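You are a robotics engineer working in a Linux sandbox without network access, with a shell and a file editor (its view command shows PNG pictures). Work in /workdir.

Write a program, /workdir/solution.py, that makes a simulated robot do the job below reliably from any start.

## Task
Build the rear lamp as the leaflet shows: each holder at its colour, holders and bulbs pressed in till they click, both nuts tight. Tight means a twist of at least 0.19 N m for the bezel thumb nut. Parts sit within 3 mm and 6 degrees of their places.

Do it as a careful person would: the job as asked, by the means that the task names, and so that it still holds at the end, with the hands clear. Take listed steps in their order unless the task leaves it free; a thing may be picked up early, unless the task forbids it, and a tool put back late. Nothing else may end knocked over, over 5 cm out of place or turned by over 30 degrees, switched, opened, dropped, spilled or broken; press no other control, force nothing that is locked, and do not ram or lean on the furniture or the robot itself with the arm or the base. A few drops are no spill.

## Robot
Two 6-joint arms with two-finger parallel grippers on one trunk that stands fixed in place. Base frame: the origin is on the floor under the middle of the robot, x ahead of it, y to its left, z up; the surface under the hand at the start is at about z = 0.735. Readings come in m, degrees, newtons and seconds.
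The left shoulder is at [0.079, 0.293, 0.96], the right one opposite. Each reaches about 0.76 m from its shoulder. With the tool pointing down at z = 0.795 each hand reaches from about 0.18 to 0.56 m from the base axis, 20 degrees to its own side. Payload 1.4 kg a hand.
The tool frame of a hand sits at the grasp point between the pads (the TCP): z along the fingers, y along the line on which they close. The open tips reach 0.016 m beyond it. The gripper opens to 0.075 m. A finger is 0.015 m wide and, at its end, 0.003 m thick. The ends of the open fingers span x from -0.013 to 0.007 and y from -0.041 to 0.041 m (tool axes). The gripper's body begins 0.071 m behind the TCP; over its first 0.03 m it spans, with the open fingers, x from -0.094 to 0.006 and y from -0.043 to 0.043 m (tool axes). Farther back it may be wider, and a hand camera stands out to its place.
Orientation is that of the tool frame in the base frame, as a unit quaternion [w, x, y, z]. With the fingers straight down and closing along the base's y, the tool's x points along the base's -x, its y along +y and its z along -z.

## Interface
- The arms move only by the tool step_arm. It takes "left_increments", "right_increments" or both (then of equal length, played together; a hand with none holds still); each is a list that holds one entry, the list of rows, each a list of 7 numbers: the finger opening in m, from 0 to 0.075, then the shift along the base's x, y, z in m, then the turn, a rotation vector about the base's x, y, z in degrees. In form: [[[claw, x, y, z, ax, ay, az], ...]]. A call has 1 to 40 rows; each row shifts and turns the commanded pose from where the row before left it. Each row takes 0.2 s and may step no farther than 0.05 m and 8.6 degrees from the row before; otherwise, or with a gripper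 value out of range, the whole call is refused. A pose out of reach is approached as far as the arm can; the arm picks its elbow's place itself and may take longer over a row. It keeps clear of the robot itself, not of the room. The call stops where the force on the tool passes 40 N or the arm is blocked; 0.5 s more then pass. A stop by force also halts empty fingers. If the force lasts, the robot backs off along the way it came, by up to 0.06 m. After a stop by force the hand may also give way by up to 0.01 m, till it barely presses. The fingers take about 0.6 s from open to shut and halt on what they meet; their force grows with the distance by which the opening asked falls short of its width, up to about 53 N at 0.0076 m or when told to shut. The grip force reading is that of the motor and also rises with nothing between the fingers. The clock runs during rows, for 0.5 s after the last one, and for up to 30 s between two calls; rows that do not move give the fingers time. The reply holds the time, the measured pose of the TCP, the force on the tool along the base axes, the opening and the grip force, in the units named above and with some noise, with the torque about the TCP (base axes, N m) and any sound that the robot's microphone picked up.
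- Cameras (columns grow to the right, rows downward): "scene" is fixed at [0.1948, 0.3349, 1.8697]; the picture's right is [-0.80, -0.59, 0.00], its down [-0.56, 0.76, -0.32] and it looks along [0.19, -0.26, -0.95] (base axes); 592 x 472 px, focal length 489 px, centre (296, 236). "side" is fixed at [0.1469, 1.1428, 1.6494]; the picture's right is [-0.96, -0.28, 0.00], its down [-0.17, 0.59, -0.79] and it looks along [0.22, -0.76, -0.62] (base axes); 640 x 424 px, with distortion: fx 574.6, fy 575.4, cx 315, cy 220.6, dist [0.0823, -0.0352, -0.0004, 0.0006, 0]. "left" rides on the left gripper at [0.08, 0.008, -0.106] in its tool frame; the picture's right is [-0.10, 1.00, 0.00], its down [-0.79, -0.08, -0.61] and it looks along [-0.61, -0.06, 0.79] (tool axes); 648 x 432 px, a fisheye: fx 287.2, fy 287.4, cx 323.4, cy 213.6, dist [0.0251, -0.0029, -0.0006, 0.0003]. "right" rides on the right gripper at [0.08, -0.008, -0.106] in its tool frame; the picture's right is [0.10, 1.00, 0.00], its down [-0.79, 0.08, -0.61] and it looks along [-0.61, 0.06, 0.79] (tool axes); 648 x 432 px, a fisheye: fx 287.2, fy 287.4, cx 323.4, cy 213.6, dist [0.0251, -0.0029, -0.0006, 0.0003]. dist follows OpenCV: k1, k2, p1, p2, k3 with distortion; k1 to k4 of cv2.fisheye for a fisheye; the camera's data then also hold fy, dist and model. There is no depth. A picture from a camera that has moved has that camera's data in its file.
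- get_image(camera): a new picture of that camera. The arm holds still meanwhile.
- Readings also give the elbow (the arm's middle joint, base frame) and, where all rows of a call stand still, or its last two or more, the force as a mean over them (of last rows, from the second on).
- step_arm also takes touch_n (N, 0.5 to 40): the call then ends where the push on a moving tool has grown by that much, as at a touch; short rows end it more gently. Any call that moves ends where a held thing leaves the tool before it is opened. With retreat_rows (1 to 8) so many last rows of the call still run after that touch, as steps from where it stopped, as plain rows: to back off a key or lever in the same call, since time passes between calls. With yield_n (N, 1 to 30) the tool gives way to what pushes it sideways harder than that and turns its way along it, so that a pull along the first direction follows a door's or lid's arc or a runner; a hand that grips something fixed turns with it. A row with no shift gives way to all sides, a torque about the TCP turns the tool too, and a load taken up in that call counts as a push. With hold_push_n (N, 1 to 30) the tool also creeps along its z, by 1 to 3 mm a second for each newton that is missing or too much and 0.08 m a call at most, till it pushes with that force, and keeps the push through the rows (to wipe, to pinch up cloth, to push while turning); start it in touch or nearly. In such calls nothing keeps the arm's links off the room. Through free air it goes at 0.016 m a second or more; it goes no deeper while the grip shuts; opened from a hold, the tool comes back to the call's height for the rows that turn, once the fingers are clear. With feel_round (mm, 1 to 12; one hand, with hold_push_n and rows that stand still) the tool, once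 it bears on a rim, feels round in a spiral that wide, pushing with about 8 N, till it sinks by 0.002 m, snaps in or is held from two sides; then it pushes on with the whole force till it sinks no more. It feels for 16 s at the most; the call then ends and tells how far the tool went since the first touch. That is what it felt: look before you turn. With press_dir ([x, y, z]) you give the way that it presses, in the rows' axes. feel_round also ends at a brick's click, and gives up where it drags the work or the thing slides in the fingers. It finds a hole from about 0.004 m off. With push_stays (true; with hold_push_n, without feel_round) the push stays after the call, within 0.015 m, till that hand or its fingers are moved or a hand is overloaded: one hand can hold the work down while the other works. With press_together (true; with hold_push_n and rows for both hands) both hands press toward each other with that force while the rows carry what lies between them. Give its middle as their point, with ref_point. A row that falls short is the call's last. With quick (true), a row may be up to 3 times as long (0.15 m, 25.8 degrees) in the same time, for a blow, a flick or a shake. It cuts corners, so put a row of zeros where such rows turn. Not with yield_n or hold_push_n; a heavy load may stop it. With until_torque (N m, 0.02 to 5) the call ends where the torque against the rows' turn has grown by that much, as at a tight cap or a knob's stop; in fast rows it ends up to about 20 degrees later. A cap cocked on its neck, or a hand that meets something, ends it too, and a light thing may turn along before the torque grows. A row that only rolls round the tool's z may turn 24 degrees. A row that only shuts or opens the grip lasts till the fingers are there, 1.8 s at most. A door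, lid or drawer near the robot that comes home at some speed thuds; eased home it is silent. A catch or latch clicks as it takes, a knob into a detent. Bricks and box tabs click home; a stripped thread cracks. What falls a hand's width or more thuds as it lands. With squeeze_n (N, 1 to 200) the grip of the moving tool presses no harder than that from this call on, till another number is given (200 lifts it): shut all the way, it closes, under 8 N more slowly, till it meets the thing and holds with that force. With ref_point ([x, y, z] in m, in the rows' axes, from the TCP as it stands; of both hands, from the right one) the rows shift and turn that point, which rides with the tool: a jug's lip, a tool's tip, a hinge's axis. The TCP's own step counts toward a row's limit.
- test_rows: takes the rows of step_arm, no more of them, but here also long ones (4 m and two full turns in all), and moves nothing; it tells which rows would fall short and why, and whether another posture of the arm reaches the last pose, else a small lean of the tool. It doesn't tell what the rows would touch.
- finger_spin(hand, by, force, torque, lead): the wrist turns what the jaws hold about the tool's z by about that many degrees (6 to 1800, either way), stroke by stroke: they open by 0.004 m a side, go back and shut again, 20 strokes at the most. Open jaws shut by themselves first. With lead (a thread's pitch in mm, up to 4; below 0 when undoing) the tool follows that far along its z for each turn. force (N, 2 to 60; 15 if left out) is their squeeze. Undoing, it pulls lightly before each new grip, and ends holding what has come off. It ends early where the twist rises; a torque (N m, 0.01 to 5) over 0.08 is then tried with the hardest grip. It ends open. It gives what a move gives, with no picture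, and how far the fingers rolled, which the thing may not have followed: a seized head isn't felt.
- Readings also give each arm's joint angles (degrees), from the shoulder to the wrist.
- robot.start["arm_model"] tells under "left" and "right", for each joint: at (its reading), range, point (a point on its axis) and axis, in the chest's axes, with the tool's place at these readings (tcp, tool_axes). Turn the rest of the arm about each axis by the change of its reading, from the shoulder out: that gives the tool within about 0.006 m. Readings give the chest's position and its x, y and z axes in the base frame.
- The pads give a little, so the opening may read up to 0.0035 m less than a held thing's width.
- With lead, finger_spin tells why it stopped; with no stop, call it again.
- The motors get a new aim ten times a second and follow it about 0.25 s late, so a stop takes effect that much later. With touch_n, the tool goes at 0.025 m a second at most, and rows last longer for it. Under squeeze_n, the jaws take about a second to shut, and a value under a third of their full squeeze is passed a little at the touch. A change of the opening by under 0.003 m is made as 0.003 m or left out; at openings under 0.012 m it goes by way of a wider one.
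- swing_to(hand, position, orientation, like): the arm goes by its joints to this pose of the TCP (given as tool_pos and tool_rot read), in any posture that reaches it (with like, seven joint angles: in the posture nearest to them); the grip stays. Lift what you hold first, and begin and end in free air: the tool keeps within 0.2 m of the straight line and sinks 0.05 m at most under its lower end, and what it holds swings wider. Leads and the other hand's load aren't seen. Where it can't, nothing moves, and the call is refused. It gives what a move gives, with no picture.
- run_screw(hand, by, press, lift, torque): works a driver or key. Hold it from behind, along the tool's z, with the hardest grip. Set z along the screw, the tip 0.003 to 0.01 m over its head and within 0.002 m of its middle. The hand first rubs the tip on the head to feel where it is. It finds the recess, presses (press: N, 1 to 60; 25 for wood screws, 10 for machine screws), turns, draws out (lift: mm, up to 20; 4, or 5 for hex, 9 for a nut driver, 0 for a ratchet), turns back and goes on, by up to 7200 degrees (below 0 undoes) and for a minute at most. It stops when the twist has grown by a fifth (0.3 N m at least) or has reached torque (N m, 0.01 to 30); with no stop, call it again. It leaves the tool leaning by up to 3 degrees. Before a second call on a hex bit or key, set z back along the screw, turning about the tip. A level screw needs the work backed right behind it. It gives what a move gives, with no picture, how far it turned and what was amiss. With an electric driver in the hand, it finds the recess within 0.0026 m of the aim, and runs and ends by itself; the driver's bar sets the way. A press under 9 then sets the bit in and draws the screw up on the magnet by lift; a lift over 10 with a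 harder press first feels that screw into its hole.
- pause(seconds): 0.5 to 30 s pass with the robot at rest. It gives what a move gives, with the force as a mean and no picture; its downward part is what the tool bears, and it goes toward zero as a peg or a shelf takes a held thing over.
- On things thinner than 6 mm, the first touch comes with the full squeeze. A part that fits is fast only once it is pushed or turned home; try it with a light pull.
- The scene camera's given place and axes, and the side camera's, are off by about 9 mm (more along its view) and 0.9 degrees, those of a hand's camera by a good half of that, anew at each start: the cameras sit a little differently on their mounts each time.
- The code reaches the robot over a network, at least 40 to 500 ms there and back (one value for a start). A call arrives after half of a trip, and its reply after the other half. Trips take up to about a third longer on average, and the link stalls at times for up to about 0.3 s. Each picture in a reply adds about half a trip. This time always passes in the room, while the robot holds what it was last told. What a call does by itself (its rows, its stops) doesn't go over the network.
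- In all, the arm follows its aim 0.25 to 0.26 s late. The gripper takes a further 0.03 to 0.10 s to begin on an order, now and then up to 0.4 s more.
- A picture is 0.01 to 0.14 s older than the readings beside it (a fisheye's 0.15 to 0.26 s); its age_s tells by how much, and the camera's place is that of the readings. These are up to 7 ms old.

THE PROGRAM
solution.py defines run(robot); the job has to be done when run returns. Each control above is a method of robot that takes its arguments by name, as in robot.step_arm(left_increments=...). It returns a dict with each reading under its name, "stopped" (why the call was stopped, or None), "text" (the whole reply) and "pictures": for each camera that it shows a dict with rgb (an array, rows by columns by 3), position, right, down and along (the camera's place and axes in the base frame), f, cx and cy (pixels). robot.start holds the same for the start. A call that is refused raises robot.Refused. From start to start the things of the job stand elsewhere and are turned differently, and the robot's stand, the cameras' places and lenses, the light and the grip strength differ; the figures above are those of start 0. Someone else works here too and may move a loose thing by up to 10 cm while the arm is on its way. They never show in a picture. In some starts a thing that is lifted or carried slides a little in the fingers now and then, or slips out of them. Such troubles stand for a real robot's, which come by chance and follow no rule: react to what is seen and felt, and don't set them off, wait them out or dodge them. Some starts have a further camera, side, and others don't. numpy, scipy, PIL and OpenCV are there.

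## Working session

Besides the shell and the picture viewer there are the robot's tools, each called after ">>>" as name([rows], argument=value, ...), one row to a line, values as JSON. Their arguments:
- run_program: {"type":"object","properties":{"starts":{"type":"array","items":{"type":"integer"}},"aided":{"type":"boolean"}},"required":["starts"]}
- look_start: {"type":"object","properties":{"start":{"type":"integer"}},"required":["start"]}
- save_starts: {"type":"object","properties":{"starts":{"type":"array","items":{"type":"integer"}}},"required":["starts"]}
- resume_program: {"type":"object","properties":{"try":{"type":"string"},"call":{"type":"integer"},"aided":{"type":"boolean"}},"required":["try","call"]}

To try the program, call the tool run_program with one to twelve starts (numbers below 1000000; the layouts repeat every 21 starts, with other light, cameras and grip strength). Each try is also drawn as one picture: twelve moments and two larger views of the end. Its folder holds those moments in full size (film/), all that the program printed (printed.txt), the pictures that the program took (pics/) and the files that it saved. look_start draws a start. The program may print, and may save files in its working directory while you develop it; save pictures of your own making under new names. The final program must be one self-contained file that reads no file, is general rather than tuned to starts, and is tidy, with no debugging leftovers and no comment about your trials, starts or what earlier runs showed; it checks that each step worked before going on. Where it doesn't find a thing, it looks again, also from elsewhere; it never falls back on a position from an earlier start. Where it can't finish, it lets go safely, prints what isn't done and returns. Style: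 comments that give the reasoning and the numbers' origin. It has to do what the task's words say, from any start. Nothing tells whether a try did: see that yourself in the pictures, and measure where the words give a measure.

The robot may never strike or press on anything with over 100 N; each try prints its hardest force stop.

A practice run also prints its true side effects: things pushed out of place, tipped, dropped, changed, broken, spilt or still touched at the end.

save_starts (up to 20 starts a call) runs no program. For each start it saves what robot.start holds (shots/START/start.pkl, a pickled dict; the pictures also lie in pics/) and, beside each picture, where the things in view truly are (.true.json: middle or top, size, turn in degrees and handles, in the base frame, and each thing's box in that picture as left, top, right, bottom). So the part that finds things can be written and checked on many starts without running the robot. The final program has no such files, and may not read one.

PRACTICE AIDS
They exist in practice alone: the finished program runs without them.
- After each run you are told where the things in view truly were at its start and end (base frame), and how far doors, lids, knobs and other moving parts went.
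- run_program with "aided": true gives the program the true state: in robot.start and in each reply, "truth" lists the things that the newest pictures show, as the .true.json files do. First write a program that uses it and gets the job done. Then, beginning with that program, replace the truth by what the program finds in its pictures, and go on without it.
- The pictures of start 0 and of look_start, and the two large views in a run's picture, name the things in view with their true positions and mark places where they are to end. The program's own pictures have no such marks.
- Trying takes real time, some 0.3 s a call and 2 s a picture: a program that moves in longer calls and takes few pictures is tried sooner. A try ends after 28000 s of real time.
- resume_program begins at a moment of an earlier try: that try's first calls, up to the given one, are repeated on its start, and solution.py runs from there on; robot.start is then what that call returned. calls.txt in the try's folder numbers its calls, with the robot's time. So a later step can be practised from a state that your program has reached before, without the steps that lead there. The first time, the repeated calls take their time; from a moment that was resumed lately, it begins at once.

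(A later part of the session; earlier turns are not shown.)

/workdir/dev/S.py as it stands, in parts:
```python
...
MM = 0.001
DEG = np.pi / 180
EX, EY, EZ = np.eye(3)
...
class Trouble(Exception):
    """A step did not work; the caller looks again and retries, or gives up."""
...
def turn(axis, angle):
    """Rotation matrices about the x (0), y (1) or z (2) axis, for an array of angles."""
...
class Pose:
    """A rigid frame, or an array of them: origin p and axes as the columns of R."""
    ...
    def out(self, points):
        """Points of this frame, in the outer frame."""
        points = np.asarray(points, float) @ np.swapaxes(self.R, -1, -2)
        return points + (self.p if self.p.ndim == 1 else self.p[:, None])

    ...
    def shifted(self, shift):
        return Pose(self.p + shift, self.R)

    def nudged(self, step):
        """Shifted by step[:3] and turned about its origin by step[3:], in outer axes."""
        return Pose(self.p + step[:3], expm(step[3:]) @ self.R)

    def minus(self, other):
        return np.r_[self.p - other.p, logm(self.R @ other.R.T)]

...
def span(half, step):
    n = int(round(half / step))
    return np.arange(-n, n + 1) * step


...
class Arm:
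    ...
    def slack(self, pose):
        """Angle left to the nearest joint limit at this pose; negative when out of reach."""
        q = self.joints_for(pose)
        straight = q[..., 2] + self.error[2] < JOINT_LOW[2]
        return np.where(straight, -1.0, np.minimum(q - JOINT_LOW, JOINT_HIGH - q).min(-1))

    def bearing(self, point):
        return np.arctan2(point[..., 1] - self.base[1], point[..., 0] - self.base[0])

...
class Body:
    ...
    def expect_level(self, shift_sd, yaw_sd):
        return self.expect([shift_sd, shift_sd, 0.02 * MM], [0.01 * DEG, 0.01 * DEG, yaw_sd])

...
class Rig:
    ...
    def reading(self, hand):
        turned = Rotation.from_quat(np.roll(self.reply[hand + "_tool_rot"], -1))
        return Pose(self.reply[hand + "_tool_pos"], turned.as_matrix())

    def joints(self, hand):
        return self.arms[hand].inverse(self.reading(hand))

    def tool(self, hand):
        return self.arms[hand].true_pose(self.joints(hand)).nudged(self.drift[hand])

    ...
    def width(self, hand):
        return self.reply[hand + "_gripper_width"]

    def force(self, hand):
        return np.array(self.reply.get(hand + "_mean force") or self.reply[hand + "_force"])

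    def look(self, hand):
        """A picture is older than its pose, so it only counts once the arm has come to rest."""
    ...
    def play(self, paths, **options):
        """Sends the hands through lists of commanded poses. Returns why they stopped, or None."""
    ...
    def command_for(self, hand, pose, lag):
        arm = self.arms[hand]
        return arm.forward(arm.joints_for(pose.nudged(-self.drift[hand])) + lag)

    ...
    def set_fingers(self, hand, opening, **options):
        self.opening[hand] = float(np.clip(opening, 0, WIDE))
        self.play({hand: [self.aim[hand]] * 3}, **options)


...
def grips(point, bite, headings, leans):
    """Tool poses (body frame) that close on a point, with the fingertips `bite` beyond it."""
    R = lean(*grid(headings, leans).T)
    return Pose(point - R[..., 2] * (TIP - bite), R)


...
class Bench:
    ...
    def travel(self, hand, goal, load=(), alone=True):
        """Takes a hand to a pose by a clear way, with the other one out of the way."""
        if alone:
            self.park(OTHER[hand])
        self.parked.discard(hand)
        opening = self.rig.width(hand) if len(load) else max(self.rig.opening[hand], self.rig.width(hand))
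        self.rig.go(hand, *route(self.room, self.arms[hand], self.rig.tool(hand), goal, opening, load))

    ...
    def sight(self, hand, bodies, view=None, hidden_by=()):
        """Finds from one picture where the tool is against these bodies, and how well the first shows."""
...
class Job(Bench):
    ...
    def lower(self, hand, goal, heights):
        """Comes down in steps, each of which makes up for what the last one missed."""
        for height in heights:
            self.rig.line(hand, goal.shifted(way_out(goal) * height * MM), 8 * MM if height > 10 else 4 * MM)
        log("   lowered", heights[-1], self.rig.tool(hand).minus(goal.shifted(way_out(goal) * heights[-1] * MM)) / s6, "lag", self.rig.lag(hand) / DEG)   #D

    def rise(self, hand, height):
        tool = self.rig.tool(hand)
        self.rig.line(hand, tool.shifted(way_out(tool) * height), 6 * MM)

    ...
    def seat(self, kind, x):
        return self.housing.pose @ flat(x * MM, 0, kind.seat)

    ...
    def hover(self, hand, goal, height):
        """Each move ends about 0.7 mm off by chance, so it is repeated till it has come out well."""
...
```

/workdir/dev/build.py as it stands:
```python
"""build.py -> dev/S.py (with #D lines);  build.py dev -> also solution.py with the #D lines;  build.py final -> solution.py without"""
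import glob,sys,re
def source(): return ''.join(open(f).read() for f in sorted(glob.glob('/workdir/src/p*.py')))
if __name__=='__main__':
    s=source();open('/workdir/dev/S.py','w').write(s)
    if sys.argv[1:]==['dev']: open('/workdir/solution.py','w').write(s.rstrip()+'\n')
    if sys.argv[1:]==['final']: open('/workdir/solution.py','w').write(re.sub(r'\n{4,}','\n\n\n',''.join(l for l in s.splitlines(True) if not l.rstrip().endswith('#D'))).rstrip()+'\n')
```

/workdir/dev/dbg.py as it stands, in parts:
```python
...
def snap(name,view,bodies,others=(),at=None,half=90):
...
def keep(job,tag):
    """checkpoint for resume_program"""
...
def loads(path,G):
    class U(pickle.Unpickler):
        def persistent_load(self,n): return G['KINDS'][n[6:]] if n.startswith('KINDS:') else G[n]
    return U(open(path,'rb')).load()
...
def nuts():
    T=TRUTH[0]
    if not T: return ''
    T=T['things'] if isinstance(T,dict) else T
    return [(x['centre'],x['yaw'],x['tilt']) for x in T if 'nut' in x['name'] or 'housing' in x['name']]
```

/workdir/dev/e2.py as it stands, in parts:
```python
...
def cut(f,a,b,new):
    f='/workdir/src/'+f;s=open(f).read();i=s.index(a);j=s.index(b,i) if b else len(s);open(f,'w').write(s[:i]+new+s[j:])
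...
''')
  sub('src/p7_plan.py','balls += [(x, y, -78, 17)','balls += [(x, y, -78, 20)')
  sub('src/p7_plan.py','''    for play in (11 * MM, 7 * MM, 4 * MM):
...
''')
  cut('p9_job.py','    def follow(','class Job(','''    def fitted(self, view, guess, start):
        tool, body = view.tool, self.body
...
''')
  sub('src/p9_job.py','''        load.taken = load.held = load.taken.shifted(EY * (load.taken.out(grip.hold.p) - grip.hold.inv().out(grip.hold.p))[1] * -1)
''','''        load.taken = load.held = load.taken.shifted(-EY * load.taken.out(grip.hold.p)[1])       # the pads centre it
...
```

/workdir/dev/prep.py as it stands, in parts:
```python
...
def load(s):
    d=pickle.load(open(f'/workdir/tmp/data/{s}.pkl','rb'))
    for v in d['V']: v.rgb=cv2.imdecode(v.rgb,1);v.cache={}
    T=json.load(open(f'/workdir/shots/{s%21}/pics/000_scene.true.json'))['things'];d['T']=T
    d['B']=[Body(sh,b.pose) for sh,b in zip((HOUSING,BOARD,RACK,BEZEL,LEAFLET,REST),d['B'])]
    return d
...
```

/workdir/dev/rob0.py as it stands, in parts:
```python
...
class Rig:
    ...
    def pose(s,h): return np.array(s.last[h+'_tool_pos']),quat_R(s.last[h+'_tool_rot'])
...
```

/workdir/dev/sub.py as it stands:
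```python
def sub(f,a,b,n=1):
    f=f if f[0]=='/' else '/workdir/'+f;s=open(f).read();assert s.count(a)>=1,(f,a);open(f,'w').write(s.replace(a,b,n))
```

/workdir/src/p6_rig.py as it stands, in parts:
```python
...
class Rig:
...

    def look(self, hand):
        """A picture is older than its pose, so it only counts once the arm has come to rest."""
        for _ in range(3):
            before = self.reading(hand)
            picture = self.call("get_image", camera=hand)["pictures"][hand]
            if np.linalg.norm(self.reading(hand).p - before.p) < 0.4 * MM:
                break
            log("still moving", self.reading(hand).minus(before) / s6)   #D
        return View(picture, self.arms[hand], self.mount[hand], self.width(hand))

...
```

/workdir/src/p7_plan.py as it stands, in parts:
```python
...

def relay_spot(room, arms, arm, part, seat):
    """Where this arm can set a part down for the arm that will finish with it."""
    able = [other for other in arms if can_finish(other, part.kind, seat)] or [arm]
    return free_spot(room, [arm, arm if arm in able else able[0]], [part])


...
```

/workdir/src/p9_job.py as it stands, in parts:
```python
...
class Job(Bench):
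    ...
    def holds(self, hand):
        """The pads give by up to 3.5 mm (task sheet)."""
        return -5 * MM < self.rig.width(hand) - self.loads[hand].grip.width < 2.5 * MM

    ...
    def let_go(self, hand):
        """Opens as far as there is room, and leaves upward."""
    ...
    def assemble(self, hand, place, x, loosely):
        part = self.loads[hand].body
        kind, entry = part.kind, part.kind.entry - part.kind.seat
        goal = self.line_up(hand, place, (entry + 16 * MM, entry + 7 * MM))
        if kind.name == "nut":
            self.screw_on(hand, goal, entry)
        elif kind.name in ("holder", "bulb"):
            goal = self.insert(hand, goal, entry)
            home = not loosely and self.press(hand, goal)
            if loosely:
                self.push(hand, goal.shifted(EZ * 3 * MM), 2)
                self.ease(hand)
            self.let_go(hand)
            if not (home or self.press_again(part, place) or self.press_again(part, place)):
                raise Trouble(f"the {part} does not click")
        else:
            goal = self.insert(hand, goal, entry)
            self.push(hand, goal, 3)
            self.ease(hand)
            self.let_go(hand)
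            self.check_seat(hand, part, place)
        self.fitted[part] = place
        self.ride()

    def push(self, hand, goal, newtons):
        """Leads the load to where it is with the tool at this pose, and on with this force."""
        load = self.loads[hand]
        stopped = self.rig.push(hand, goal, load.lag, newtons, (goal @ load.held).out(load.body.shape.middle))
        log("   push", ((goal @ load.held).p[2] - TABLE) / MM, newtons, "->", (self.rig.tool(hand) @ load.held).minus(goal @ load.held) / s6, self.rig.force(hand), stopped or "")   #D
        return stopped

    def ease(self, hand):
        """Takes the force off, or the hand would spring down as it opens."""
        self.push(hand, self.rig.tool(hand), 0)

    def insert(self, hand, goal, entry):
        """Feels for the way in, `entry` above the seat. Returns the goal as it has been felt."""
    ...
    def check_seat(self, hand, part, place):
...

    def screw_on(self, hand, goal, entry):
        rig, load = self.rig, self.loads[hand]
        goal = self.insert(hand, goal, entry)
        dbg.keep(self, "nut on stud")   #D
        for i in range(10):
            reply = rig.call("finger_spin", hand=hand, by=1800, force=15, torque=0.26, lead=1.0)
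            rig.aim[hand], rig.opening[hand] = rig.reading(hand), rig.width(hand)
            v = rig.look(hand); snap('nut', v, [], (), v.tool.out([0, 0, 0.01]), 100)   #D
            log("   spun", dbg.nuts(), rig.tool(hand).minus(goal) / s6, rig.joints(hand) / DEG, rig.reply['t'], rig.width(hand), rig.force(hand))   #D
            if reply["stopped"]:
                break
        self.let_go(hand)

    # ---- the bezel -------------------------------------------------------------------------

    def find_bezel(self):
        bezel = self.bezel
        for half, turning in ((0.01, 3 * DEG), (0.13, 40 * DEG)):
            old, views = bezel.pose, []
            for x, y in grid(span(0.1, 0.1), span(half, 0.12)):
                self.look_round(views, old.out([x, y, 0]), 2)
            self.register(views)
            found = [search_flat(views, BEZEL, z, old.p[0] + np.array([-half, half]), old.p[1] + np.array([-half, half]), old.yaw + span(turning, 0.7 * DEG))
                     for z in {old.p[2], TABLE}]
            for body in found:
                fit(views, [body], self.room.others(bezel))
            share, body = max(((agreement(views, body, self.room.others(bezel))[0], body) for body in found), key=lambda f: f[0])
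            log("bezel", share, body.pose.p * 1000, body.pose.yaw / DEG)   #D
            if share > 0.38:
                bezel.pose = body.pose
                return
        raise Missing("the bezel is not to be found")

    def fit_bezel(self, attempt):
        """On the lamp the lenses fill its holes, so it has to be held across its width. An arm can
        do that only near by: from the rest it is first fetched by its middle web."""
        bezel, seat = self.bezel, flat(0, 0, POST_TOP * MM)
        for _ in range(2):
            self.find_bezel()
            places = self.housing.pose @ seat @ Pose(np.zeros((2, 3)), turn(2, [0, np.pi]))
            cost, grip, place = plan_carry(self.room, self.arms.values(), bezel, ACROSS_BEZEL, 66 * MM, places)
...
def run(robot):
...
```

View /workdir/start0/pics/000_scene.png

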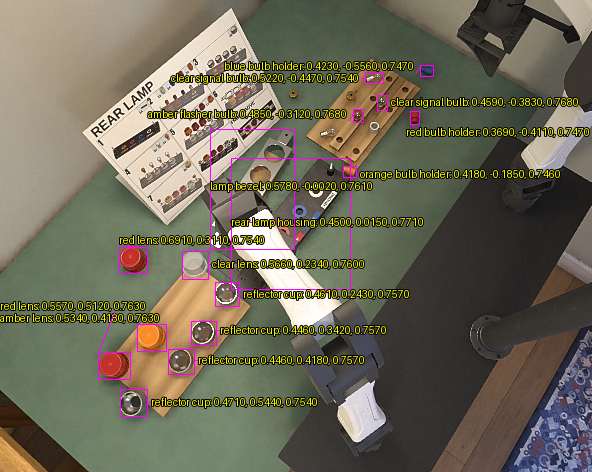

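```bash
cd /workdir && cut -c1-250 runs/022*/out.txt | tail -70; tail -5 runs/022*/calls.txt | cut -c1-200
```

```text
[1350] checkpoint 17 ('nut', 'brass') -162 t=2344.2
[1351]    >> step_arm right hand out of reach, approached as far as the arm can: row 16 (row 16: joint 6 at its end (1 is at the shoulder); short by 0.017 m and 8.0 degrees)
[1351] aim lost right [ 21.94   3.7  -14.65  27.29 -17.49  14.31]
[1358]   found brass nut [ 525.5  -359.56  752.22] tilt 0.08 merit 0.84 [ 0.08  0.85 -0.09]
[1358] grip right cost 1.36 tilt 0.08 opening 35.00
[1360]    lowered 42 [ 1.49 -0.06 -0.03 -0.14  0.25 -0.13] lag [-0.29 -0.24  0.23  0.1   0.44  0.38]
[1361] sight q [-10.82  59.56  53.86  64.14  -2.57 -55.88] 0.69 68 drift [ 0.27  0.21 -0.34  0.02  0.   -0.  ] moved in tool [-0.28 -0.74 -0.05 -0.27 -0.33 -0.1 ]
[1362]    lowered 22 [-1.95  0.44 -3.94  0.02  0.43 -0.38] lag [-0.3  -0.41 -0.4   0.49  0.51  0.77]
[1363] sight q [-10.9   59.47  59.57  58.29  -2.59 -55.96] 0.64 67 drift [-0.15  0.37 -0.15  0.04 -0.03  0.  ] moved in tool [-1.49  0.22  0.14  1.2  -0.38 -0.01]
[1366]    hover 0.50 [-0.24 -0.41  0.67]
[1368]    lowered 0 [-0.12  0.1  -0.92 -0.04  0.19  0.15] lag [ 0.12  0.41 -0.71  0.52  0.3   0.25]
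[1370] shut 23.20 of 24.00 31.20 [ 0.34 -0.09 -0.94 -0.01  0.04  0.06]
[1372] SLID? 0.33 0.67 [ 1.18  0.17  2.4   0.07  4.33 -0.  ]
[1372] SLID
[1372] in hand 0.67 [ 0.13  0.17 -0.56  0.07  0.33 -0.01] TRUE d [10.8 -1.5  1.5] tilt 2 mine 4.2
[1372] purpose stand
[1374] in hand 0.64 [-0.    0.14 -0.74  0.36  0.11 -0.03] TRUE d [12.7  2.1  2.9] tilt 4 mine 0.7
[1377]    lowered -1 [-0.3  -0.16  1.01  0.2   0.03  0.12] lag [ 0.08 -0.51  0.66 -0.73  0.6   0.36]
[1380] aim lost right [-0.02  1.84 -3.64  2.43  0.18  0.81]
[1387]   found brass nut [ 654.28 -279.66  743.18] tilt 0.16 merit 0.94 [-0.08  0.06  0.09]
[1387] grip right cost 3.40 tilt 30.16 opening 35.00
[1388] aim lost right [-0.01 -1.88  3.46 -1.91  0.29 -0.79]
[1389]    lowered 42 [-0.38  0.75 -0.37 -0.09  0.09 -0.12] lag [-0.12 -0.11  0.16 -0.19  0.18  0.18]
[1390] sight q [  5.37  70.12  37.41  43.32 -17.67 -28.11] 0.80 74 drift [-1.22 -0.49 -1.07 -0.02  0.06 -0.  ] moved in tool [-2.18  3.22  0.85 -0.01  0.14 -0.04]
[1391]    lowered 22 [-0.2  -1.47  0.27 -0.08 -0.17 -0.19] lag [-0.01  0.41 -0.87  0.48  0.3   0.22]
[1392] sight q [  5.27  72.42  37.2   41.   -17.58 -28.15] 0.71 76 drift [-0.55  0.2  -0.76  0.01  0.04 -0.  ] moved in tool [-0.75 -0.71  0.69 -0.01 -0.54 -0.07]
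[1396]    hover 0 [0.6  0.02 1.64]
[1398]    lowered 0 [ 1.92 -0.49  1.74  0.   -0.06 -0.06] lag [ 0.05 -0.04  0.5  -0.28  0.08  0.16]
[1400] shut 23.90 of 24.00 30.60 [ 1.64  0.48 -0.96 -0.06 -0.05  0.16]
[1402] in hand 0.82 [ 0.74  0.35 -0.15 -0.41  0.21  0.24] TRUE d [ 5.1 -0.6 -2.8] tilt 1 mine 0.6
[1402] purpose stand
[1404] in hand 0.70 [ 0.59 -0.02  0.01  0.59  0.11 -0.34] TRUE d [11.8  2.2  1.9] tilt 1 mine 0.8
[1407]    lowered -1 [-3.06  0.22 -1.   -0.04  0.98 -0.02] lag [-0.26 -0.36 -0.19 -0.25  0.34  0.26]
[1417]   found brass nut [ 321.03 -403.21  743.08] tilt 0.08 merit 0.87 [-0.72  1.58  1.58]
[1417] grip right cost 1.35 tilt 0.08 opening 35.00
[1419]    lowered 42 [-1.11 -0.37 -0.25  0.08 -0.13 -0.06] lag [ 0.08  0.23 -0.07  0.1  -0.45  0.2 ]
[1420] sight q [-11.42  14.97 132.47  30.05  -2.7   98.45] 0.70 68 drift [-0.35 -0.04  0.17 -0.01 -0.   -0.  ] moved in tool [ 0.82 -0.47 -0.17 -0.45 -0.29  0.13]
[1421]    lowered 22 [-1.84  0.29 -0.74 -0.2   0.29  0.02] lag [-0.05  0.21 -0.35  0.17 -0.2   0.32]
[1422] sight q [-11.45  19.19 133.02  26.08  -2.82  98.43] 0.63 68 drift [-0.09 -0.12 -0.1   0.   -0.01 -0.  ] moved in tool [-0.36  0.44 -0.28 -0.29  0.13  0.02]
[1425]    hover 0.50 [-0.01 -0.22  0.23]
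[1427]    lowered 0 [-0.4  -1.02  4.18 -0.34  0.14 -0.38] lag [-0.37  1.13  0.07 -0.88  0.43  0.63]
[1428]    lowered 0 [-0.75 -2.09  2.45 -0.48  0.29 -0.06] lag [-0.24  1.45  0.29 -1.6   0.97  0.56]
[1430] shut 23.90 of 24.00 31.30 [ 0.85 -1.79  0.43 -0.24  0.04  0.1 ]
[1432] SLID? 0.52 0.60 [-0.05  0.14  2.07 -0.07 -0.07 -0.  ]
[1432] in hand 0.52 [ 0.47  0.07  0.3  -0.05  0.18 -0.  ] TRUE d [10.3 -0.5 -0.9] tilt 2 mine 1.6
[1432] purpose home
[1434]    lowered 0 [-0.85 -1.23 -6.91 -0.78  0.47  0.2 ] lag [-0.1  -1.35  1.03 -0.66 -0.31  0.35]
[1435] in hand 0.62 [ 0.67  0.17  0.54  0.6   0.43 -0.  ] TRUE d [10.8 -0.3 -0.2] tilt 2 mine 0.3
[1435] sight q [ 67.24  66.55  30.59  80.35  -1.07 112.42] 0.58 130 drift [-1.02 -0.36  0.1   0.02  0.09 -0.09] moved in tool [ 3.9  -0.91  0.    0.03  0.08 -0.07]
[1436]    lowered 0 [-0.25  2.7   6.18  1.01 -0.39  0.19] lag [-0.21  0.04 -0.37  0.47 -0.36  0.28]
[1437] in hand 0.66 [ 0.66  0.11  0.52  0.17 -0.28  0.  ] TRUE d [10.6  0.4 -0.3] tilt 2 mine 0.6
[1437] sight q [ 67.1   67.38  28.13  80.65  -1.25 112.58] 0.71 132 drift [-0.63 -0.01 -0.14  0.11  0.06 -0.09] moved in tool [ 1.13  0.26 -0.66 -0.06 -0.03 -0.13]
[1440]    hover 0.50 [-0.42 -0.32  1.56]
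[1440] checkpoint nut over stud
[1441]    T [([0.311, 0.005, 0.771], -91.0, 0), ([0.321, -0.479, 0.743], -31.0, 0), ([0.319, 0.168, 0.824], -1.0, 1)] tool [-0.42 -0.32 27.06  0.11 -0.16 -0.03] q [ 67.14  65.49  33.9   77.08  -1.89 112.46] t 2492.70 0.02 [ 0.2 -1.4 -0.8]
[1442]    push 75.00 0 -> [ 0.6   1.53  4.13  0.44 -0.39 -0.01] [-1.11 -2.14 -0.27] 
[1443]    push 70.00 2 -> [ 0.39 -0.28  1.84  0.34 -0.16 -0.02] [-0.09 -0.89  2.29] 
[1444]    T [([0.311, 0.005, 0.771], -91.0, 0), ([0.321, -0.479, 0.743], -31.0, 0), ([0.319, 0.168, 0.815], -1.0, 2)] tool [ 0.32 -0.42 17.84  0.34 -0.16 -0.02] q [ 67.05  64.83  37.3   74.13  -1.79 112.55] t 2496.40 0.02 [0.  0.4 2.5]
[1445]    >> finger_spin fingers rolled: 0.0 / strokes: 0 / stopped: the wrist has no room to roll
[1445] {'stopped': 'the wrist has no room to roll', 't': 2499.0, 'fingers rolled': 0.0, 'strokes': 0}
[1446]    T [([0.311, 0.005, 0.771], -91.0, 0), ([0.321, -0.479, 0.743], -31.0, 0), ([0.319, 0.168, 0.815], -1.0, 2)] tool [ 0.42 -0.41 17.94  0.34 -0.16 -0.02] q [ 67.04  64.86  37.23  74.18  -1.79 112.56] t 2499.00 0.02 [1.5 2.  2.7]
1442 2494.5 s step_arm
1443 2496.4 s step_arm
1444 2496.6 s get_image
1445 2499.0 s finger_spin
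1446 2499.2 s get_image
```

```bash
cd /workdir && python3 dev/build.py dev && echo /workdir/runs/021_start0/ck/1350.pkl > tmp/resume && ls tmp/exp.py; grep -c . runs/021_start0/calls.txt
```

```text
1350ls: cannot access 'tmp/exp.py': No such file or directory
```

>>> resume_program(try="021_start0", call=1350, aided=true)

```text
start 0: the program ran to its end; ended at 2903 s after 112 calls; force stops 0; side effects: none; picture: runs/024_start0/film.png
truly, at the start (base frame, m): rear lamp housing middle [0.45, 0.015, 0.771], turned -90.0 degrees; reflector cup middle [0.471, 0.544, 0.754], turned 21.0 degrees; amber lens middle [0.534, 0.418, 0.763], turned -180.0 degrees; reflector cup middle [0.446, 0.418, 0.757], turned -180.0 degrees; red lens middle [0.691, 0.311, 0.754], turned -146.0 degrees; reflector cup middle [0.446, 0.342, 0.757], turned -180.0 degrees; red lens middle [0.557, 0.512, 0.763], turned 13.0 degrees; reflector cup middle [0.461, 0.243, 0.757], turned 167.0 degrees; clear lens middle [0.566, 0.234, 0.76], turned -2.0 degrees; lamp bezel middle [0.578, -0.002, 0.761], turned -83.0 degrees; orange bulb holder middle [0.418, -0.185, 0.746], turned 106.0 degrees; amber flasher bulb middle [0.485, -0.312, 0.768], turned 0.0 degrees; red bulb holder middle [0.369, -0.411, 0.747], turned 31.0 degrees; clear signal bulb middle [0.522, -0.447, 0.754], turned -36.0 degrees; blue bulb holder middle [0.423, -0.556, 0.747], turned 107.0 degrees; clear signal bulb middle [0.459, -0.383, 0.768], turned 142.0 degrees
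truly, at the end (base frame, m): rear lamp housing middle [0.312, 0.005, 0.771], turned -91.0 degrees; reflector cup middle [0.31, -0.096, 0.768], turned 125.0 degrees; amber lens middle [0.313, 0.106, 0.794], turned 133.0 degrees; reflector cup middle [0.311, -0.029, 0.768], turned -123.0 degrees; red lens middle [0.313, 0.039, 0.794], turned 71.0 degrees; reflector cup middle [0.312, 0.038, 0.768], turned 16.0 degrees; red lens middle [0.311, -0.029, 0.794], turned 130.0 degrees; reflector cup middle [0.313, 0.106, 0.768], turned -61.0 degrees; clear lens middle [0.31, -0.09, 0.796], turned -160.0 degrees; lamp bezel middle [0.37, -0.371, 0.752], turned -42.0 degrees; clear signal bulb middle [0.31, -0.097, 0.784], turned 83.0 degrees; white bulb holder middle [0.31, -0.097, 0.76], turned 175.0 degrees; bezel thumb nut middle [0.309, -0.157, 0.797], turned -112.0 degrees; bezel thumb nut middle [0.315, 0.167, 0.802], turned -148.0 degrees; bulb holder board middle [0.485, -0.35, 0.746], turned 0.0 degrees; lens board middle [0.49, 0.38, 0.739], turned -180.0 degrees
```

```bash
cd /workdir; cut -c1-330 runs/024*/out.txt | grep -v -E "lowered|sight|hover" | tail -70
```

```text
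[1350] checkpoint 17 ('nut', 'brass') -162 t=2344.2
[1351]    >> step_arm right hand out of reach, approached as far as the arm can: row 16 (row 16: joint 6 at its end (1 is at the shoulder); short by 0.018 m and 7.0 degrees)
[1351] aim lost right [ 37.23   3.21 -24.9   34.67 -29.99  61.48]
[1358]   found brass nut [ 655.48 -277.87  743.15] tilt 0.06 merit 0.88 [1.12 1.86 0.06]
[1358] grip right cost 3.39 tilt 30.06 opening 35.00
[1371] shut 23.90 of 24.00 31.10 [-0.05  0.51 -1.25  0.06  0.18  0.2 ]
[1373] in hand 0.77 [ 0.17  0.33 -1.28 -0.01 -0.03  0.01] TRUE d [-0.7 -0.9 -2. ] tilt 1 mine 0.5
[1373] purpose stand
[1375] in hand 0.88 [ 0.11  0.47 -1.08 -0.42 -0.04  0.24] TRUE d [14.4 -4.4  2.9] tilt 6 mine 5.9
[1388]   found brass nut [399.79  -4.83 743.  ] tilt 0.05 merit 0.88 [ 2.35 -3.4   1.04]
[1388] grip left cost 0.00 tilt 0.05 opening 35.00
[1401] shut 23.60 of 24.00 31.10 [ 1.   -1.23 -0.7  -0.08  0.02  0.01]
[1403] in hand 0.71 [-0.75 -0.15 -0.49 -0.25 -0.31 -0.  ] TRUE d [13.1  0.6  0. ] tilt 1 mine 2.4
[1403] purpose home
[1406] in hand 0.65 [-0.83 -0.05 -0.55  0.08 -0.22  0.  ] TRUE d [13.1 -0.7  1. ] tilt 2 mine 0.3
[1408] in hand 0.73 [-0.83 -0.02 -0.52  0.13 -0.03  0.  ] TRUE d [13.9  1.3  0.9] tilt 1 mine 0.3
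[1414]    push 75.00 0 -> [ 1.68 -0.16  3.08 -0.23 -0.47 -0.05] [-0.64  0.53 -0.05] 
[1415]    push 70.00 2 -> [ 1.83 -0.02  0.8  -0.21 -0.36 -0.05] [-0.02 -0.24  0.39] 
[1415] checkpoint nut on stud
[1416]    >> finger_spin fingers rolled: 467.0 / strokes: 7 / stopped: it turns too hard, or the strokes slip, at about 0.05 N m
[1417]    spun [([0.311, 0.005, 0.771], -91.0, 0), ([0.537, -0.361, 0.752], 35.0, 0), ([0.315, 0.167, 0.802], -148.0, 0)] [ 2.38  1.03 17.87 -0.77  0.49 75.64] [-20.89  14.73 124.19  37.74   0.61  65.07] 2526.20 0.07 [-0.7  0.   0. ]
[1419] checkpoint 18 ('nut', 'brass') 162 t=2531.3
[1428]   found brass nut [ 524.71 -360.75  752.41] tilt 0.01 merit 0.83 [-0.71 -0.33  0.1 ]
[1428] grip right cost 0.00 tilt 0.01 opening 35.00
[1439] shut 23.60 of 24.00 25.60 [-1.35  0.41 -2.29  0.07  0.01 -0.05]
[1441] in hand 0.65 [ 0.02  0.03  0.12  0.15  0.6  -0.  ] TRUE d [11.2 -1.9 -1.1] tilt 1 mine 0.9
[1441] purpose home
[1444] in hand 0.68 [-0.04  0.02  0.19 -0.14  0.39  0.  ] TRUE d [12.9 -1.1  0.1] tilt 1 mine 0.9
[1446] in hand 0.74 [ 0.11  0.07 -0.04 -0.07 -0.11  0.  ] TRUE d [12.5 -1.6 -0.3] tilt 0 mine 0.4
[1449]    push 75.01 0 -> [ 1.15  0.76  1.33  0.18 -0.09  0.  ] [-0.59 -0.02  0.42] 
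[1450]    push 70.01 2 -> [ 1.07 -0.36 -0.16 -0.33  0.11 -0.  ] [-0.71 -0.28  1.32] 
[1450] checkpoint nut on stud
[1451]    >> finger_spin fingers rolled: 1000.0 / strokes: 7
[1452]    spun [([0.311, 0.005, 0.771], -91.0, 0), ([0.307, -0.157, 0.801], 68.0, 0), ([0.315, 0.167, 0.802], -148.0, 0)] [ -1.96   2.66  -3.82  -0.66  -0.73 -96.27] [ 24.23  14.89 130.21  32.84  -2.36 -90.42] 2646.60 0.04 [-1.2  0.1 -1.2]
[1453]    >> finger_spin fingers rolled: 360.0 / strokes: 3
[1454]    spun [([0.311, 0.005, 0.771], -91.0, 0), ([0.307, -0.157, 0.8], 68.0, 0), ([0.315, 0.167, 0.802], -148.0, 0)] [ -0.28   1.45   1.14  -1.23   0.19 -96.56] [ 23.49  14.93 128.84  34.94  -1.76 -89.96] 2714.00 0.07 [0.3 0.  0.2]
[1455]    >> finger_spin fingers rolled: 540.0 / strokes: 4
[1456]    spun [([0.31, 0.005, 0.771], -92.0, 0), ([0.304, -0.157, 0.798], -111.0, 0), ([0.315, 0.167, 0.802], -149.0, 0)] [ -4.15   1.29  -0.2   -1.72  -0.48 -95.3 ] [ 24.2   14.74 129.34  34.86  -2.46 -89.43] 2778.10 0.07 [-0.1 -0.8  0.2]
[1457]    >> finger_spin fingers rolled: 360.0 / strokes: 3
[1458]    spun [([0.31, 0.005, 0.771], -92.0, 0), ([0.306, -0.157, 0.797], -105.0, 0), ([0.315, 0.167, 0.802], -149.0, 0)] [  1.06   1.76   0.87  -1.38   0.18 -93.  ] [ 23.51  15.82 127.71  35.31  -1.85 -86.42] 2850.30 0.07 [0.  0.  0.8]
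[1459]    >> finger_spin fingers rolled: 55.0 / strokes: 2 / stopped: the twist at the wrist rose to the torque asked for
[1460]    spun [([0.312, 0.005, 0.771], -91.0, 0), ([0.309, -0.157, 0.797], -112.0, 0), ([0.315, 0.167, 0.802], -148.0, 0)] [ 2.73 -3.42  0.21 -1.02  3.17 83.39] [ 40.5   18.76 124.02  37.53  -2.6   73.  ] 2897.90 0.07 [ 0.6 -0.1  0.7]
```

View /workdir/runs/024_start0/film.png

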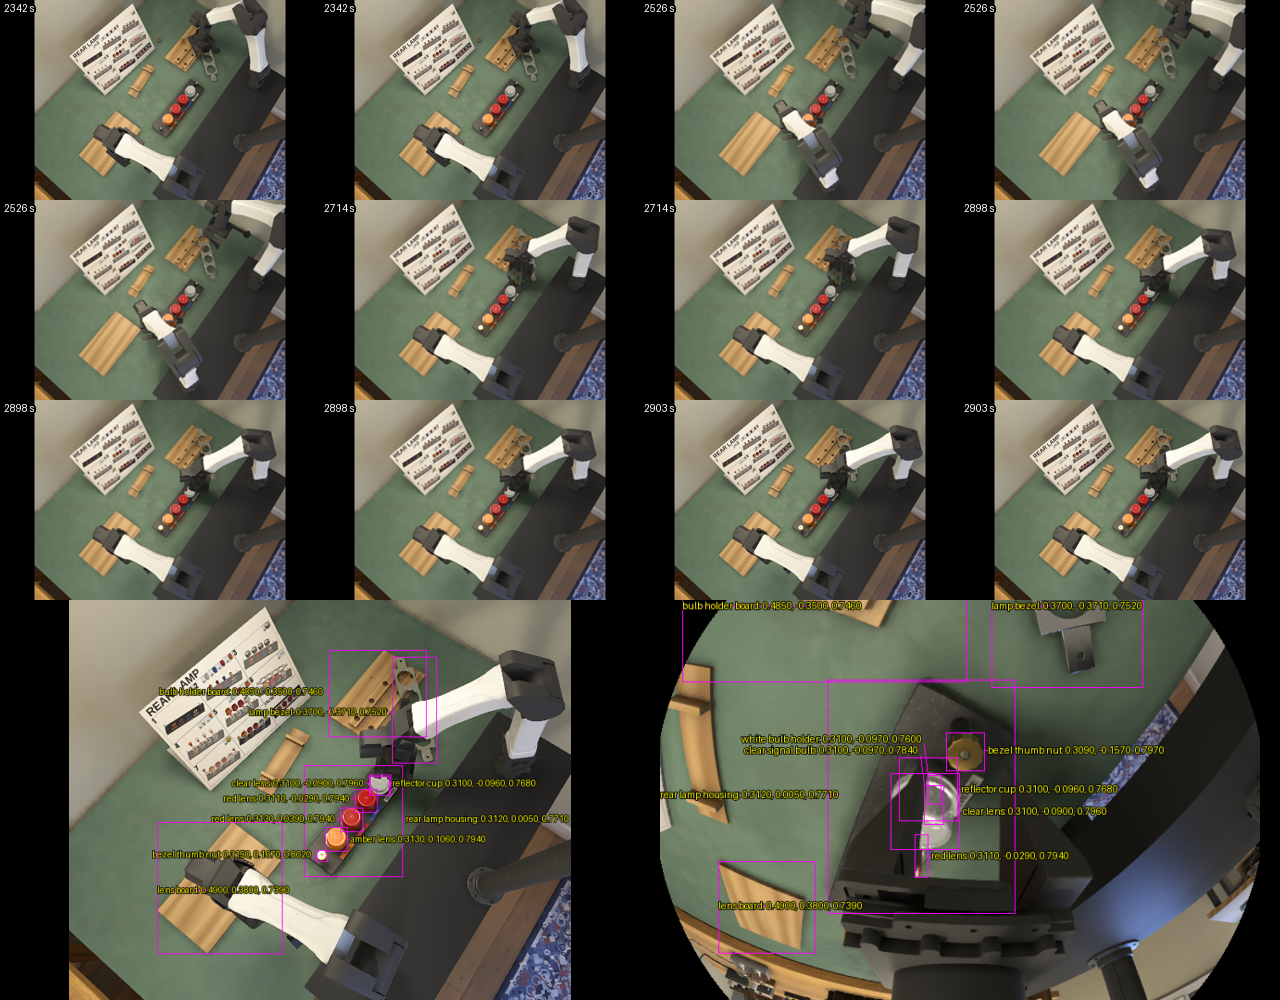

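```bash
cd /workdir && cp runs/024_start0/ck/1450.pkl tmp/1460.pkl && echo /workdir/tmp/1460.pkl > tmp/resume && cat > tmp/exp.py <<'E'
rig=job.rig;h='right';arm=job.arms[h];load=job.loads[h]
rig.aim[h]=rig.reading(h);rig.opening[h]=0.036
log('start',rig.joints(h)/DEG,rig.width(h),[k for k in rig.reply])
rig.set_fingers(h,0.036)
job.rise(h,0.03)
nut=load.body;seat=job.seat(nut.kind,162)
def at(a): return Pose(seat.p,turn(2,a))@grips(EZ*nut.kind.grips[0],nut.kind.bite,[0],[0])[0]
a0=arm.bearing(seat.p)+50*DEG
job.travel(h,at(a0).shifted(EZ*0.04))
job.lower(h,at(a0),(30,))
job.sight(h,[job.housing.expect_level(2*MM,1*DEG)]);seat=job.seat(nut.kind,162)
job.hover(h,at(a0),0.012);job.lower(h,at(a0),(4,0))
v=rig.look(h);snap('nut', v, [], (), v.tool.out([0, 0, 0.01]), 100)
log(dbg.nuts(),rig.tool(h).minus(at(a0))/s6)
rig.set_fingers(h,0,squeeze_n=200);rig.set_fingers(h,0)
lag=rig.lag(h);log('shut',rig.width(h),lag/DEG,rig.reply[h+'_grasp_force'],rig.reply[h+'_ft_torque'])
base=rig.tool(h)
for k in range(1,31):
    p=rig.command_for(h,base.nudged(np.r_[0,0,0,0,0,-k*1.0*DEG]),lag)
    st=rig.play({h:[p,p,p]})
    rig.look(h) if k%2==0 else 0
    log(k,'turned',rig.tool(h).minus(base)/s6,'lag',rig.lag(h)/DEG,'T',rig.reply[h+'_ft_torque'],'F',rig.force(h),[(x[1]) for x in dbg.nuts()],st)
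E
```

```text
(no output)
```

>>> resume_program(try="024_start0", call=1460, aided=true)

```text
start 0: the program ran to its end; ended at 2960 s after 58 calls; force stops 0; side effects: rl nut is still touched; picture: runs/025_start0/film.png
truly, at the start (base frame, m): rear lamp housing middle [0.45, 0.015, 0.771], turned -90.0 degrees; reflector cup middle [0.471, 0.544, 0.754], turned 21.0 degrees; amber lens middle [0.534, 0.418, 0.763], turned -180.0 degrees; reflector cup middle [0.446, 0.418, 0.757], turned -180.0 degrees; red lens middle [0.691, 0.311, 0.754], turned -146.0 degrees; reflector cup middle [0.446, 0.342, 0.757], turned -180.0 degrees; red lens middle [0.557, 0.512, 0.763], turned 13.0 degrees; reflector cup middle [0.461, 0.243, 0.757], turned 167.0 degrees; clear lens middle [0.566, 0.234, 0.76], turned -2.0 degrees; lamp bezel middle [0.578, -0.002, 0.761], turned -83.0 degrees; orange bulb holder middle [0.418, -0.185, 0.746], turned 106.0 degrees; amber flasher bulb middle [0.485, -0.312, 0.768], turned 0.0 degrees; red bulb holder middle [0.369, -0.411, 0.747], turned 31.0 degrees; clear signal bulb middle [0.522, -0.447, 0.754], turned -36.0 degrees; blue bulb holder middle [0.423, -0.556, 0.747], turned 107.0 degrees; clear signal bulb middle [0.459, -0.383, 0.768], turned 142.0 degrees
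truly, at the end (base frame, m): rear lamp housing middle [0.311, 0.005, 0.771], turned -91.0 degrees; reflector cup middle [0.309, -0.096, 0.768], turned 125.0 degrees; amber lens middle [0.313, 0.106, 0.794], turned 133.0 degrees; reflector cup middle [0.311, -0.029, 0.768], turned -123.0 degrees; red lens middle [0.312, 0.039, 0.794], turned 70.0 degrees; reflector cup middle [0.312, 0.038, 0.768], turned 16.0 degrees; red lens middle [0.311, -0.029, 0.794], turned 130.0 degrees; reflector cup middle [0.313, 0.106, 0.768], turned -61.0 degrees; clear lens middle [0.31, -0.09, 0.796], turned -160.0 degrees; lamp bezel middle [0.37, -0.371, 0.752], turned -42.0 degrees; clear signal bulb middle [0.309, -0.097, 0.784], turned 83.0 degrees; bezel thumb nut middle [0.308, -0.157, 0.797], turned -121.0 degrees; bezel thumb nut middle [0.315, 0.167, 0.802], turned -148.0 degrees; bulb holder board middle [0.485, -0.35, 0.746], turned 0.0 degrees; lens board middle [0.49, 0.38, 0.739], turned -180.0 degrees; bezel rest middle [0.582, 0.0, 0.747], turned -83.0 degrees
```

```bash
cd /workdir && cut -c1-260 runs/025*/out.txt | tail -50
```

```text
[1460] start [ 40.46  18.76 124.09  37.47  -2.6   73.05] 0.07 ['stopped', 'text', 't', 'left_tool_pos', 'left_tool_rot', 'left_force', 'left_ft_torque', 'left_gripper_width', 'left_grasp_force', 'left_joint angles', 'left_elbow', 'right_tool_pos', 'right_tool_
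[1464]    lowered 30 [ 1.17  0.72  3.29  0.41 -0.45  0.1 ] lag [-0.23  0.29  0.21 -0.21  0.06 -0.75]
[1465] sight q [ 38.3   15.13 118.63  43.    -1.49  44.19] 0.59 89 drift [-0.4   0.37 -0.28 -0.03 -0.26  0.04] moved in tool [ 1.49 -1.64 -0.27 -0.33  0.03 -0.07]
[1468]    hover 0.50 [-0.37 -0.24 -0.42]
[1470]    lowered 0 [-1.86 -1.07  0.28 -0.07  0.03 -0.14] lag [-0.04  0.51  0.04 -0.14 -0.13 -0.52]
[1471] [([0.312, 0.005, 0.771], -91.0, 0), ([0.309, -0.157, 0.797], -112.0, 0), ([0.315, 0.167, 0.802], -148.0, 0)] [-1.86 -1.07  0.28 -0.07  0.03 -0.14]
[1473] shut 0.02 [-0.01  0.42  0.06 -0.19 -0.12 -0.55] 52.70 [0.06, 0.04, 0.02]
[1474] 1 turned [ 0.1   0.09  0.09 -0.09 -0.07 -0.07] lag [-0.17  0.49 -0.03 -0.13 -0.   -1.31] T [0.03, -0.02, 0.11] F [-0.07 -0.68  1.52] [-91.0, -113.0, -148.0] None
[1476] 2 turned [ 0.5  -0.09 -0.2  -0.09 -0.07 -0.32] lag [-0.18  0.49 -0.11 -0.05 -0.   -2.05] T [-0.01, 0.01, 0.15] F [-0.7 -0.6  1.2] [-91.0, -113.0, -148.0] None
[1477] 3 turned [ 0.5  -0.17 -0.07 -0.1  -0.08 -1.05] lag [-0.2   0.53 -0.14 -0.07  0.01 -2.3 ] T [0.1, 0.13, 0.23] F [ 0.52 -1.18  0.  ] [-91.0, -113.0, -148.0] None
[1479] 4 turned [ 0.58 -0.45 -0.26 -0.04 -0.16 -1.86] lag [-0.18  0.63 -0.31  0.12  0.02 -2.51] T [-0.01, 0.08, 0.2] F [-0.2 -0.9  2.6] [-91.0, -114.0, -148.0] None
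[1480] 5 turned [ 0.5  -0.52 -0.22 -0.22 -0.16 -2.75] lag [-0.26  0.56 -0.23 -0.    0.15 -2.53] T [-0.04, -0.04, 0.22] F [-0.16 -0.56  0.52] [-91.0, -115.0, -148.0] None
[1482] 6 turned [ 0.41 -0.51 -0.19 -0.32 -0.24 -3.65] lag [-0.36  0.56 -0.25  0.    0.29 -2.54] T [-0.01, -0.03, 0.23] F [ 0.  -0.8  0.3] [-91.0, -116.0, -148.0] None
[1483] 7 turned [ 0.29 -0.51 -0.18 -0.27 -0.33 -4.38] lag [-0.41  0.69 -0.41  0.15  0.3  -2.76] T [-0.03, 0.04, 0.2] F [ 0.49 -0.33  1.73] [-91.0, -116.0, -148.0] None
[1485] 8 turned [ 0.25 -0.51 -0.27 -0.14 -0.5  -5.52] lag [-0.41  0.84 -0.62  0.43  0.31 -2.62] T [-0.05, 0.11, 0.26] F [ 0.7 -0.7  1.4] [-91.0, -117.0, -148.0] None
[1486] 9 turned [ 0.27 -0.39 -0.14 -0.52 -0.1  -6.84] lag [-0.41  0.34  0.04 -0.32  0.34 -2.3 ] T [0.08, -0.09, 0.26] F [-1.55 -1.36  0.23] [-91.0, -118.0, -148.0] None
[1488] 10 turned [ 0.17 -0.37 -0.12 -0.53 -0.1  -7.41] lag [-0.48  0.39 -0.02 -0.31  0.35 -2.66] T [0.03, 0.08, 0.24] F [ 0.2 -1.1  0.6] [-91.0, -119.0, -148.0] None
[1489] 11 turned [ 0.16 -0.36 -0.19 -0.57 -0.26 -8.88] lag [-0.51  0.4  -0.07 -0.19  0.49 -2.17] T [0.01, 0.08, 0.19] F [-0.52 -1.31  0.33] [-91.0, -120.0, -148.0] None
[1491] 12 turned [ 0.28 -0.32 -0.16 -0.65 -0.18 -9.29] lag [-0.57  0.34  0.02 -0.33  0.49 -2.7 ] T [-0.09, -0.2, 0.33] F [-1.3 -0.6 -0.1] [-91.0, -121.0, -148.0] None
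[1492] 13 turned [ 0.39 -0.22 -0.15 -0.65 -0.18 -9.61] lag [-0.66  0.36 -0.01 -0.32  0.5  -3.29] T [0.05, 0.08, 0.39] F [-0.1   0.03  1.68] [-91.0, -121.0, -148.0] None
[1494] 14 turned [ -0.01  -0.4   -0.03  -0.76  -0.27 -10.44] lag [-0.77  0.44 -0.11 -0.32  0.62 -3.36] T [0.0, -0.01, 0.44] F [-0.8 -1.7 -0.4] [-91.0, -121.0, -148.0] None
[1495] 15 turned [  0.17  -0.3   -0.12  -0.7   -0.35 -11.1 ] lag [-0.81  0.5  -0.2  -0.17  0.64 -3.65] T [0.07, 0.03, 0.45] F [0.52 0.05 1.02] [-91.0, -121.0, -148.0] None
[1497] 16 turned [  0.29  -0.15  -0.16  -0.69  -0.2  -11.93] lag [-0.79  0.38 -0.04 -0.33  0.53 -3.84] T [0.05, 0.05, 0.51] F [-0.2 -0.5  2.7] [-91.0, -121.0, -148.0] None
[1498] 17 turned [  0.17  -0.14  -0.25  -0.64  -0.29 -12.82] lag [-0.82  0.47 -0.18 -0.18  0.55 -3.91] T [0.09, 0.03, 0.51] F [-0.21 -0.59  0.33] [-91.0, -121.0, -148.0] None
[1500] 18 turned [  0.1    0.    -0.19  -0.72  -0.21 -13.81] lag [-0.86  0.36 -0.03 -0.35  0.56 -3.88] T [0.09, 0.08, 0.43] F [ 0.1 -1.1 -0.3] [-91.0, -121.0, -148.0] None
[1501] 19 turned [  0.17  -0.05  -0.24  -0.49  -0.15 -15.3 ] lag [-0.68  0.41 -0.07 -0.25  0.35 -3.57] T [-0.09, -0.1, 0.48] F [-0.06  0.64  2.17] [-91.0, -121.0, -148.0] None
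[1503] 20 turned [ -0.09  -0.01  -0.19  -0.67  -0.15 -16.29] lag [-0.79  0.33  0.02 -0.39  0.47 -3.48] T [0.07, 0.06, 0.41] F [-0.6 -0.7 -0.6] [-91.0, -121.0, -148.0] None
[1504] 21 turned [  0.09   0.1   -0.17  -0.62  -0.24 -17.37] lag [-0.79  0.37 -0.01 -0.3   0.49 -3.4 ] T [0.04, 0.12, 0.38] F [-0.11 -0.79  0.93] [-91.0, -121.0, -148.0] None
[1506] 22 turned [ -0.07   0.34  -0.22  -0.8   -0.24 -18.61] lag [-0.88  0.22  0.16 -0.46  0.62 -3.07] T [0.01, 0.16, 0.35] F [ 0.  -0.8  0.6] [-91.0, -121.0, -148.0] None
[1507] 23 turned [  0.07   0.55  -0.09  -0.59  -0.34 -20.1 ] lag [-0.79  0.34  0.08 -0.27  0.54 -2.66] T [-0.06, -0.06, 0.33] F [-0.73 -1.08  0.16] [-91.0, -121.0, -148.0] None
[1509] 24 turned [  0.13   0.63  -0.12  -0.75  -0.19 -21.28] lag [-0.78  0.11  0.36 -0.57  0.53 -2.5 ] T [-0.05, -0.06, 0.28] F [-2.   0.5  0.8] [-91.0, -121.0, -148.0] None
[1510] 25 turned [  0.26   0.88  -0.06  -0.75  -0.04 -22.31] lag [-0.74 -0.02  0.55 -0.75  0.42 -2.51] T [-0.06, -0.08, 0.24] F [-0.68 -0.26  1.02] [-91.0, -121.0, -148.0] None
[1512] 26 turned [  0.44   1.08  -0.04  -0.69  -0.12 -23.23] lag [-0.77  0.02  0.53 -0.65  0.44 -2.55] T [-0.02, -0.07, 0.29] F [-1.1  0.4  3.3] [-91.0, -121.0, -148.0] None
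[1513] 27 turned [  0.14   1.03   0.01  -0.63  -0.06 -24.57] lag [-0.71  0.06  0.49 -0.66  0.34 -2.28] T [-0.09, -0.1, 0.27] F [-1.12 -0.6   0.36] [-91.0, -121.0, -148.0] None
[1515] 28 turned [  0.32   1.25   0.04  -0.58  -0.15 -25.85] lag [-0.7   0.07  0.5  -0.58  0.38 -2.01] T [0.07, 0.07, 0.21] F [ 0.2 -1.1  0.3] [-91.0, -121.0, -148.0] None
[1516] 29 turned [  0.19   1.27   0.07  -0.44  -0.17 -27.03] lag [-0.65  0.18  0.38 -0.45  0.29 -1.88] T [0.09, 0.07, 0.13] F [-0.3  -0.93 -0.04] [-91.0, -121.0, -148.0] None
[1518] 30 turned [  0.28   1.23   0.14  -0.18   0.05 -28.06] lag [-0.46  0.22  0.37 -0.44 -0.04 -2.04] T [0.03, 0.01, 0.14] F [0.  0.3 1. ] [-91.0, -121.0, -148.0] None
```

```bash
cd /workdir && rm tmp/exp.py && cat > dev/e3.py <<'E'
from e2 import *
cut('p9_job.py','    def screw_on(','    # ---- the bezel','''    def screw_on(self, hand, goal, entry):
        """The nut slides down its stud to the thread, which takes four or five turns. They are made
        in strokes, with the fingers opening only a little, since a lens stands 35 mm from the stud."""
        rig, load, arm = self.rig, self.loads[hand], self.arms[hand]
        goal, kind = self.insert(hand, goal, entry), load.body.kind
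        for height in (10, 4):
            self.push(hand, goal.shifted(EZ * height * MM), 2)
        if (rig.tool(hand).p - goal.p)[2] > 8 * MM:
            raise Trouble("the nut does not slide down its stud")
        self.ease(hand)
        dbg.keep(self, "nut on stud")   #D
        stud = np.r_[(rig.tool(hand) @ load.held).p[:2], (goal @ load.held).p[2] + 1.5 * MM]
        stroke = strokes(self.room, arm, kind, stud)
        ahead = stroke[np.argmin([np.linalg.norm(pose.minus(rig.tool(hand))[3:]) for pose in stroke]):]
        for _ in range(30):
            if self.twist(hand, ahead) and self.tighten(hand):
                return
            rig.set_fingers(hand, NUT_OPENING)
            rig.run({hand: [rig.command_for(hand, pose, 0) for pose in stroke[np.argmin([np.linalg.norm(pose.minus(rig.tool(hand))[3:]) for pose in stroke])::-1]]})
            self.hover(hand, stroke[0], 0)
            rig.set_fingers(hand, 0, squeeze_n=kind.squeeze)
            rig.set_fingers(hand, 0)
            log("   regrip", rig.width(hand) / MM, rig.tool(hand).minus(stroke[0]) / s6)   #D
            if not self.holds(hand):
                raise Trouble("the nut is no longer between the fingers")
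            ahead = stroke
        raise Trouble("the nut does not get tight")

    def twist(self, hand, poses):
        """One stroke, bearing down a little. Returns whether the nut has begun to resist."""
        rig = self.rig
        path = [rig.command_for(hand, pose.shifted(-EZ * 2 * MM), 0) for pose in poses]
        stopped = rig.play({hand: path + path[-1:]}, until_torque=0.12)
        rig.look(hand)   #D
        log("   twist", dbg.nuts(), rig.tool(hand).minus(poses[-1]) / s6, rig.reply[hand + "_ft_torque"], rig.force(hand), rig.reply["t"])   #D
        return stopped or rig.twist(hand) > 0.15

    def tighten(self, hand):
        """Turns on slowly with the hardest grip till the twist is well over what the task asks."""
        rig = self.rig
        rig.set_fingers(hand, 0, squeeze_n=200)
        start, lag, twists = rig.tool(hand), rig.lag(hand) * [1, 1, 1, 1, 1, 0], []
        for angle in np.arange(2, 26, 2) * DEG:
            rig.run({hand: [rig.command_for(hand, start.nudged(np.r_[-EZ * MM, -EZ * angle]), lag)] * 3})
            twists.append(rig.twist(hand))
            rig.look(hand)   #D
            log("   tighten", angle / DEG, twists[-1], rig.lag(hand)[5] / DEG, [n[1] for n in dbg.nuts()])   #D
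            if np.mean(twists[-2:]) > 0.38:
                break
        self.ease(hand)
        return np.mean(twists[-2:]) > 0.38

''')
sub('src/p6_rig.py','''    def look(self, hand):''','''    def twist(self, hand):
        """The torque with which the tool turns clockwise, seen from above."""
        return self.reply[hand + "_ft_torque"][2]

    def look(self, hand):''')
sub('src/p7_plan.py','''def relay_spot(''','''NUT_OPENING = 36 * MM


def strokes(room, arm, kind, stud):
    """Upright tool poses round a nut, clockwise in steps of 7.5 degrees, as far as the arm can roll."""
    angles = arm.bearing(stud) - span(90 * DEG, 7.5 * DEG)
    poses = Pose(np.tile(stud, (len(angles), 1)), turn(2, angles)) @ grips(EZ * kind.grips[0], kind.bite, [0], [0])[0]
    return [poses[k] for k in np.nonzero(arm.slack(poses) > 8 * DEG)[0]]


def relay_spot(''')
sub('src/p9_job.py','''            self.screw_on(hand, goal, entry)
''','''            self.screw_on(hand, goal, entry)
            self.let_go(hand)
            self.check_seat(hand, part, place)
''')
E
cd dev && python3 e3.py && cd .. && python3 dev/build.py dev && echo /workdir/runs/021_start0/ck/1350.pkl > tmp/resume
```

```text
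(no output)
```

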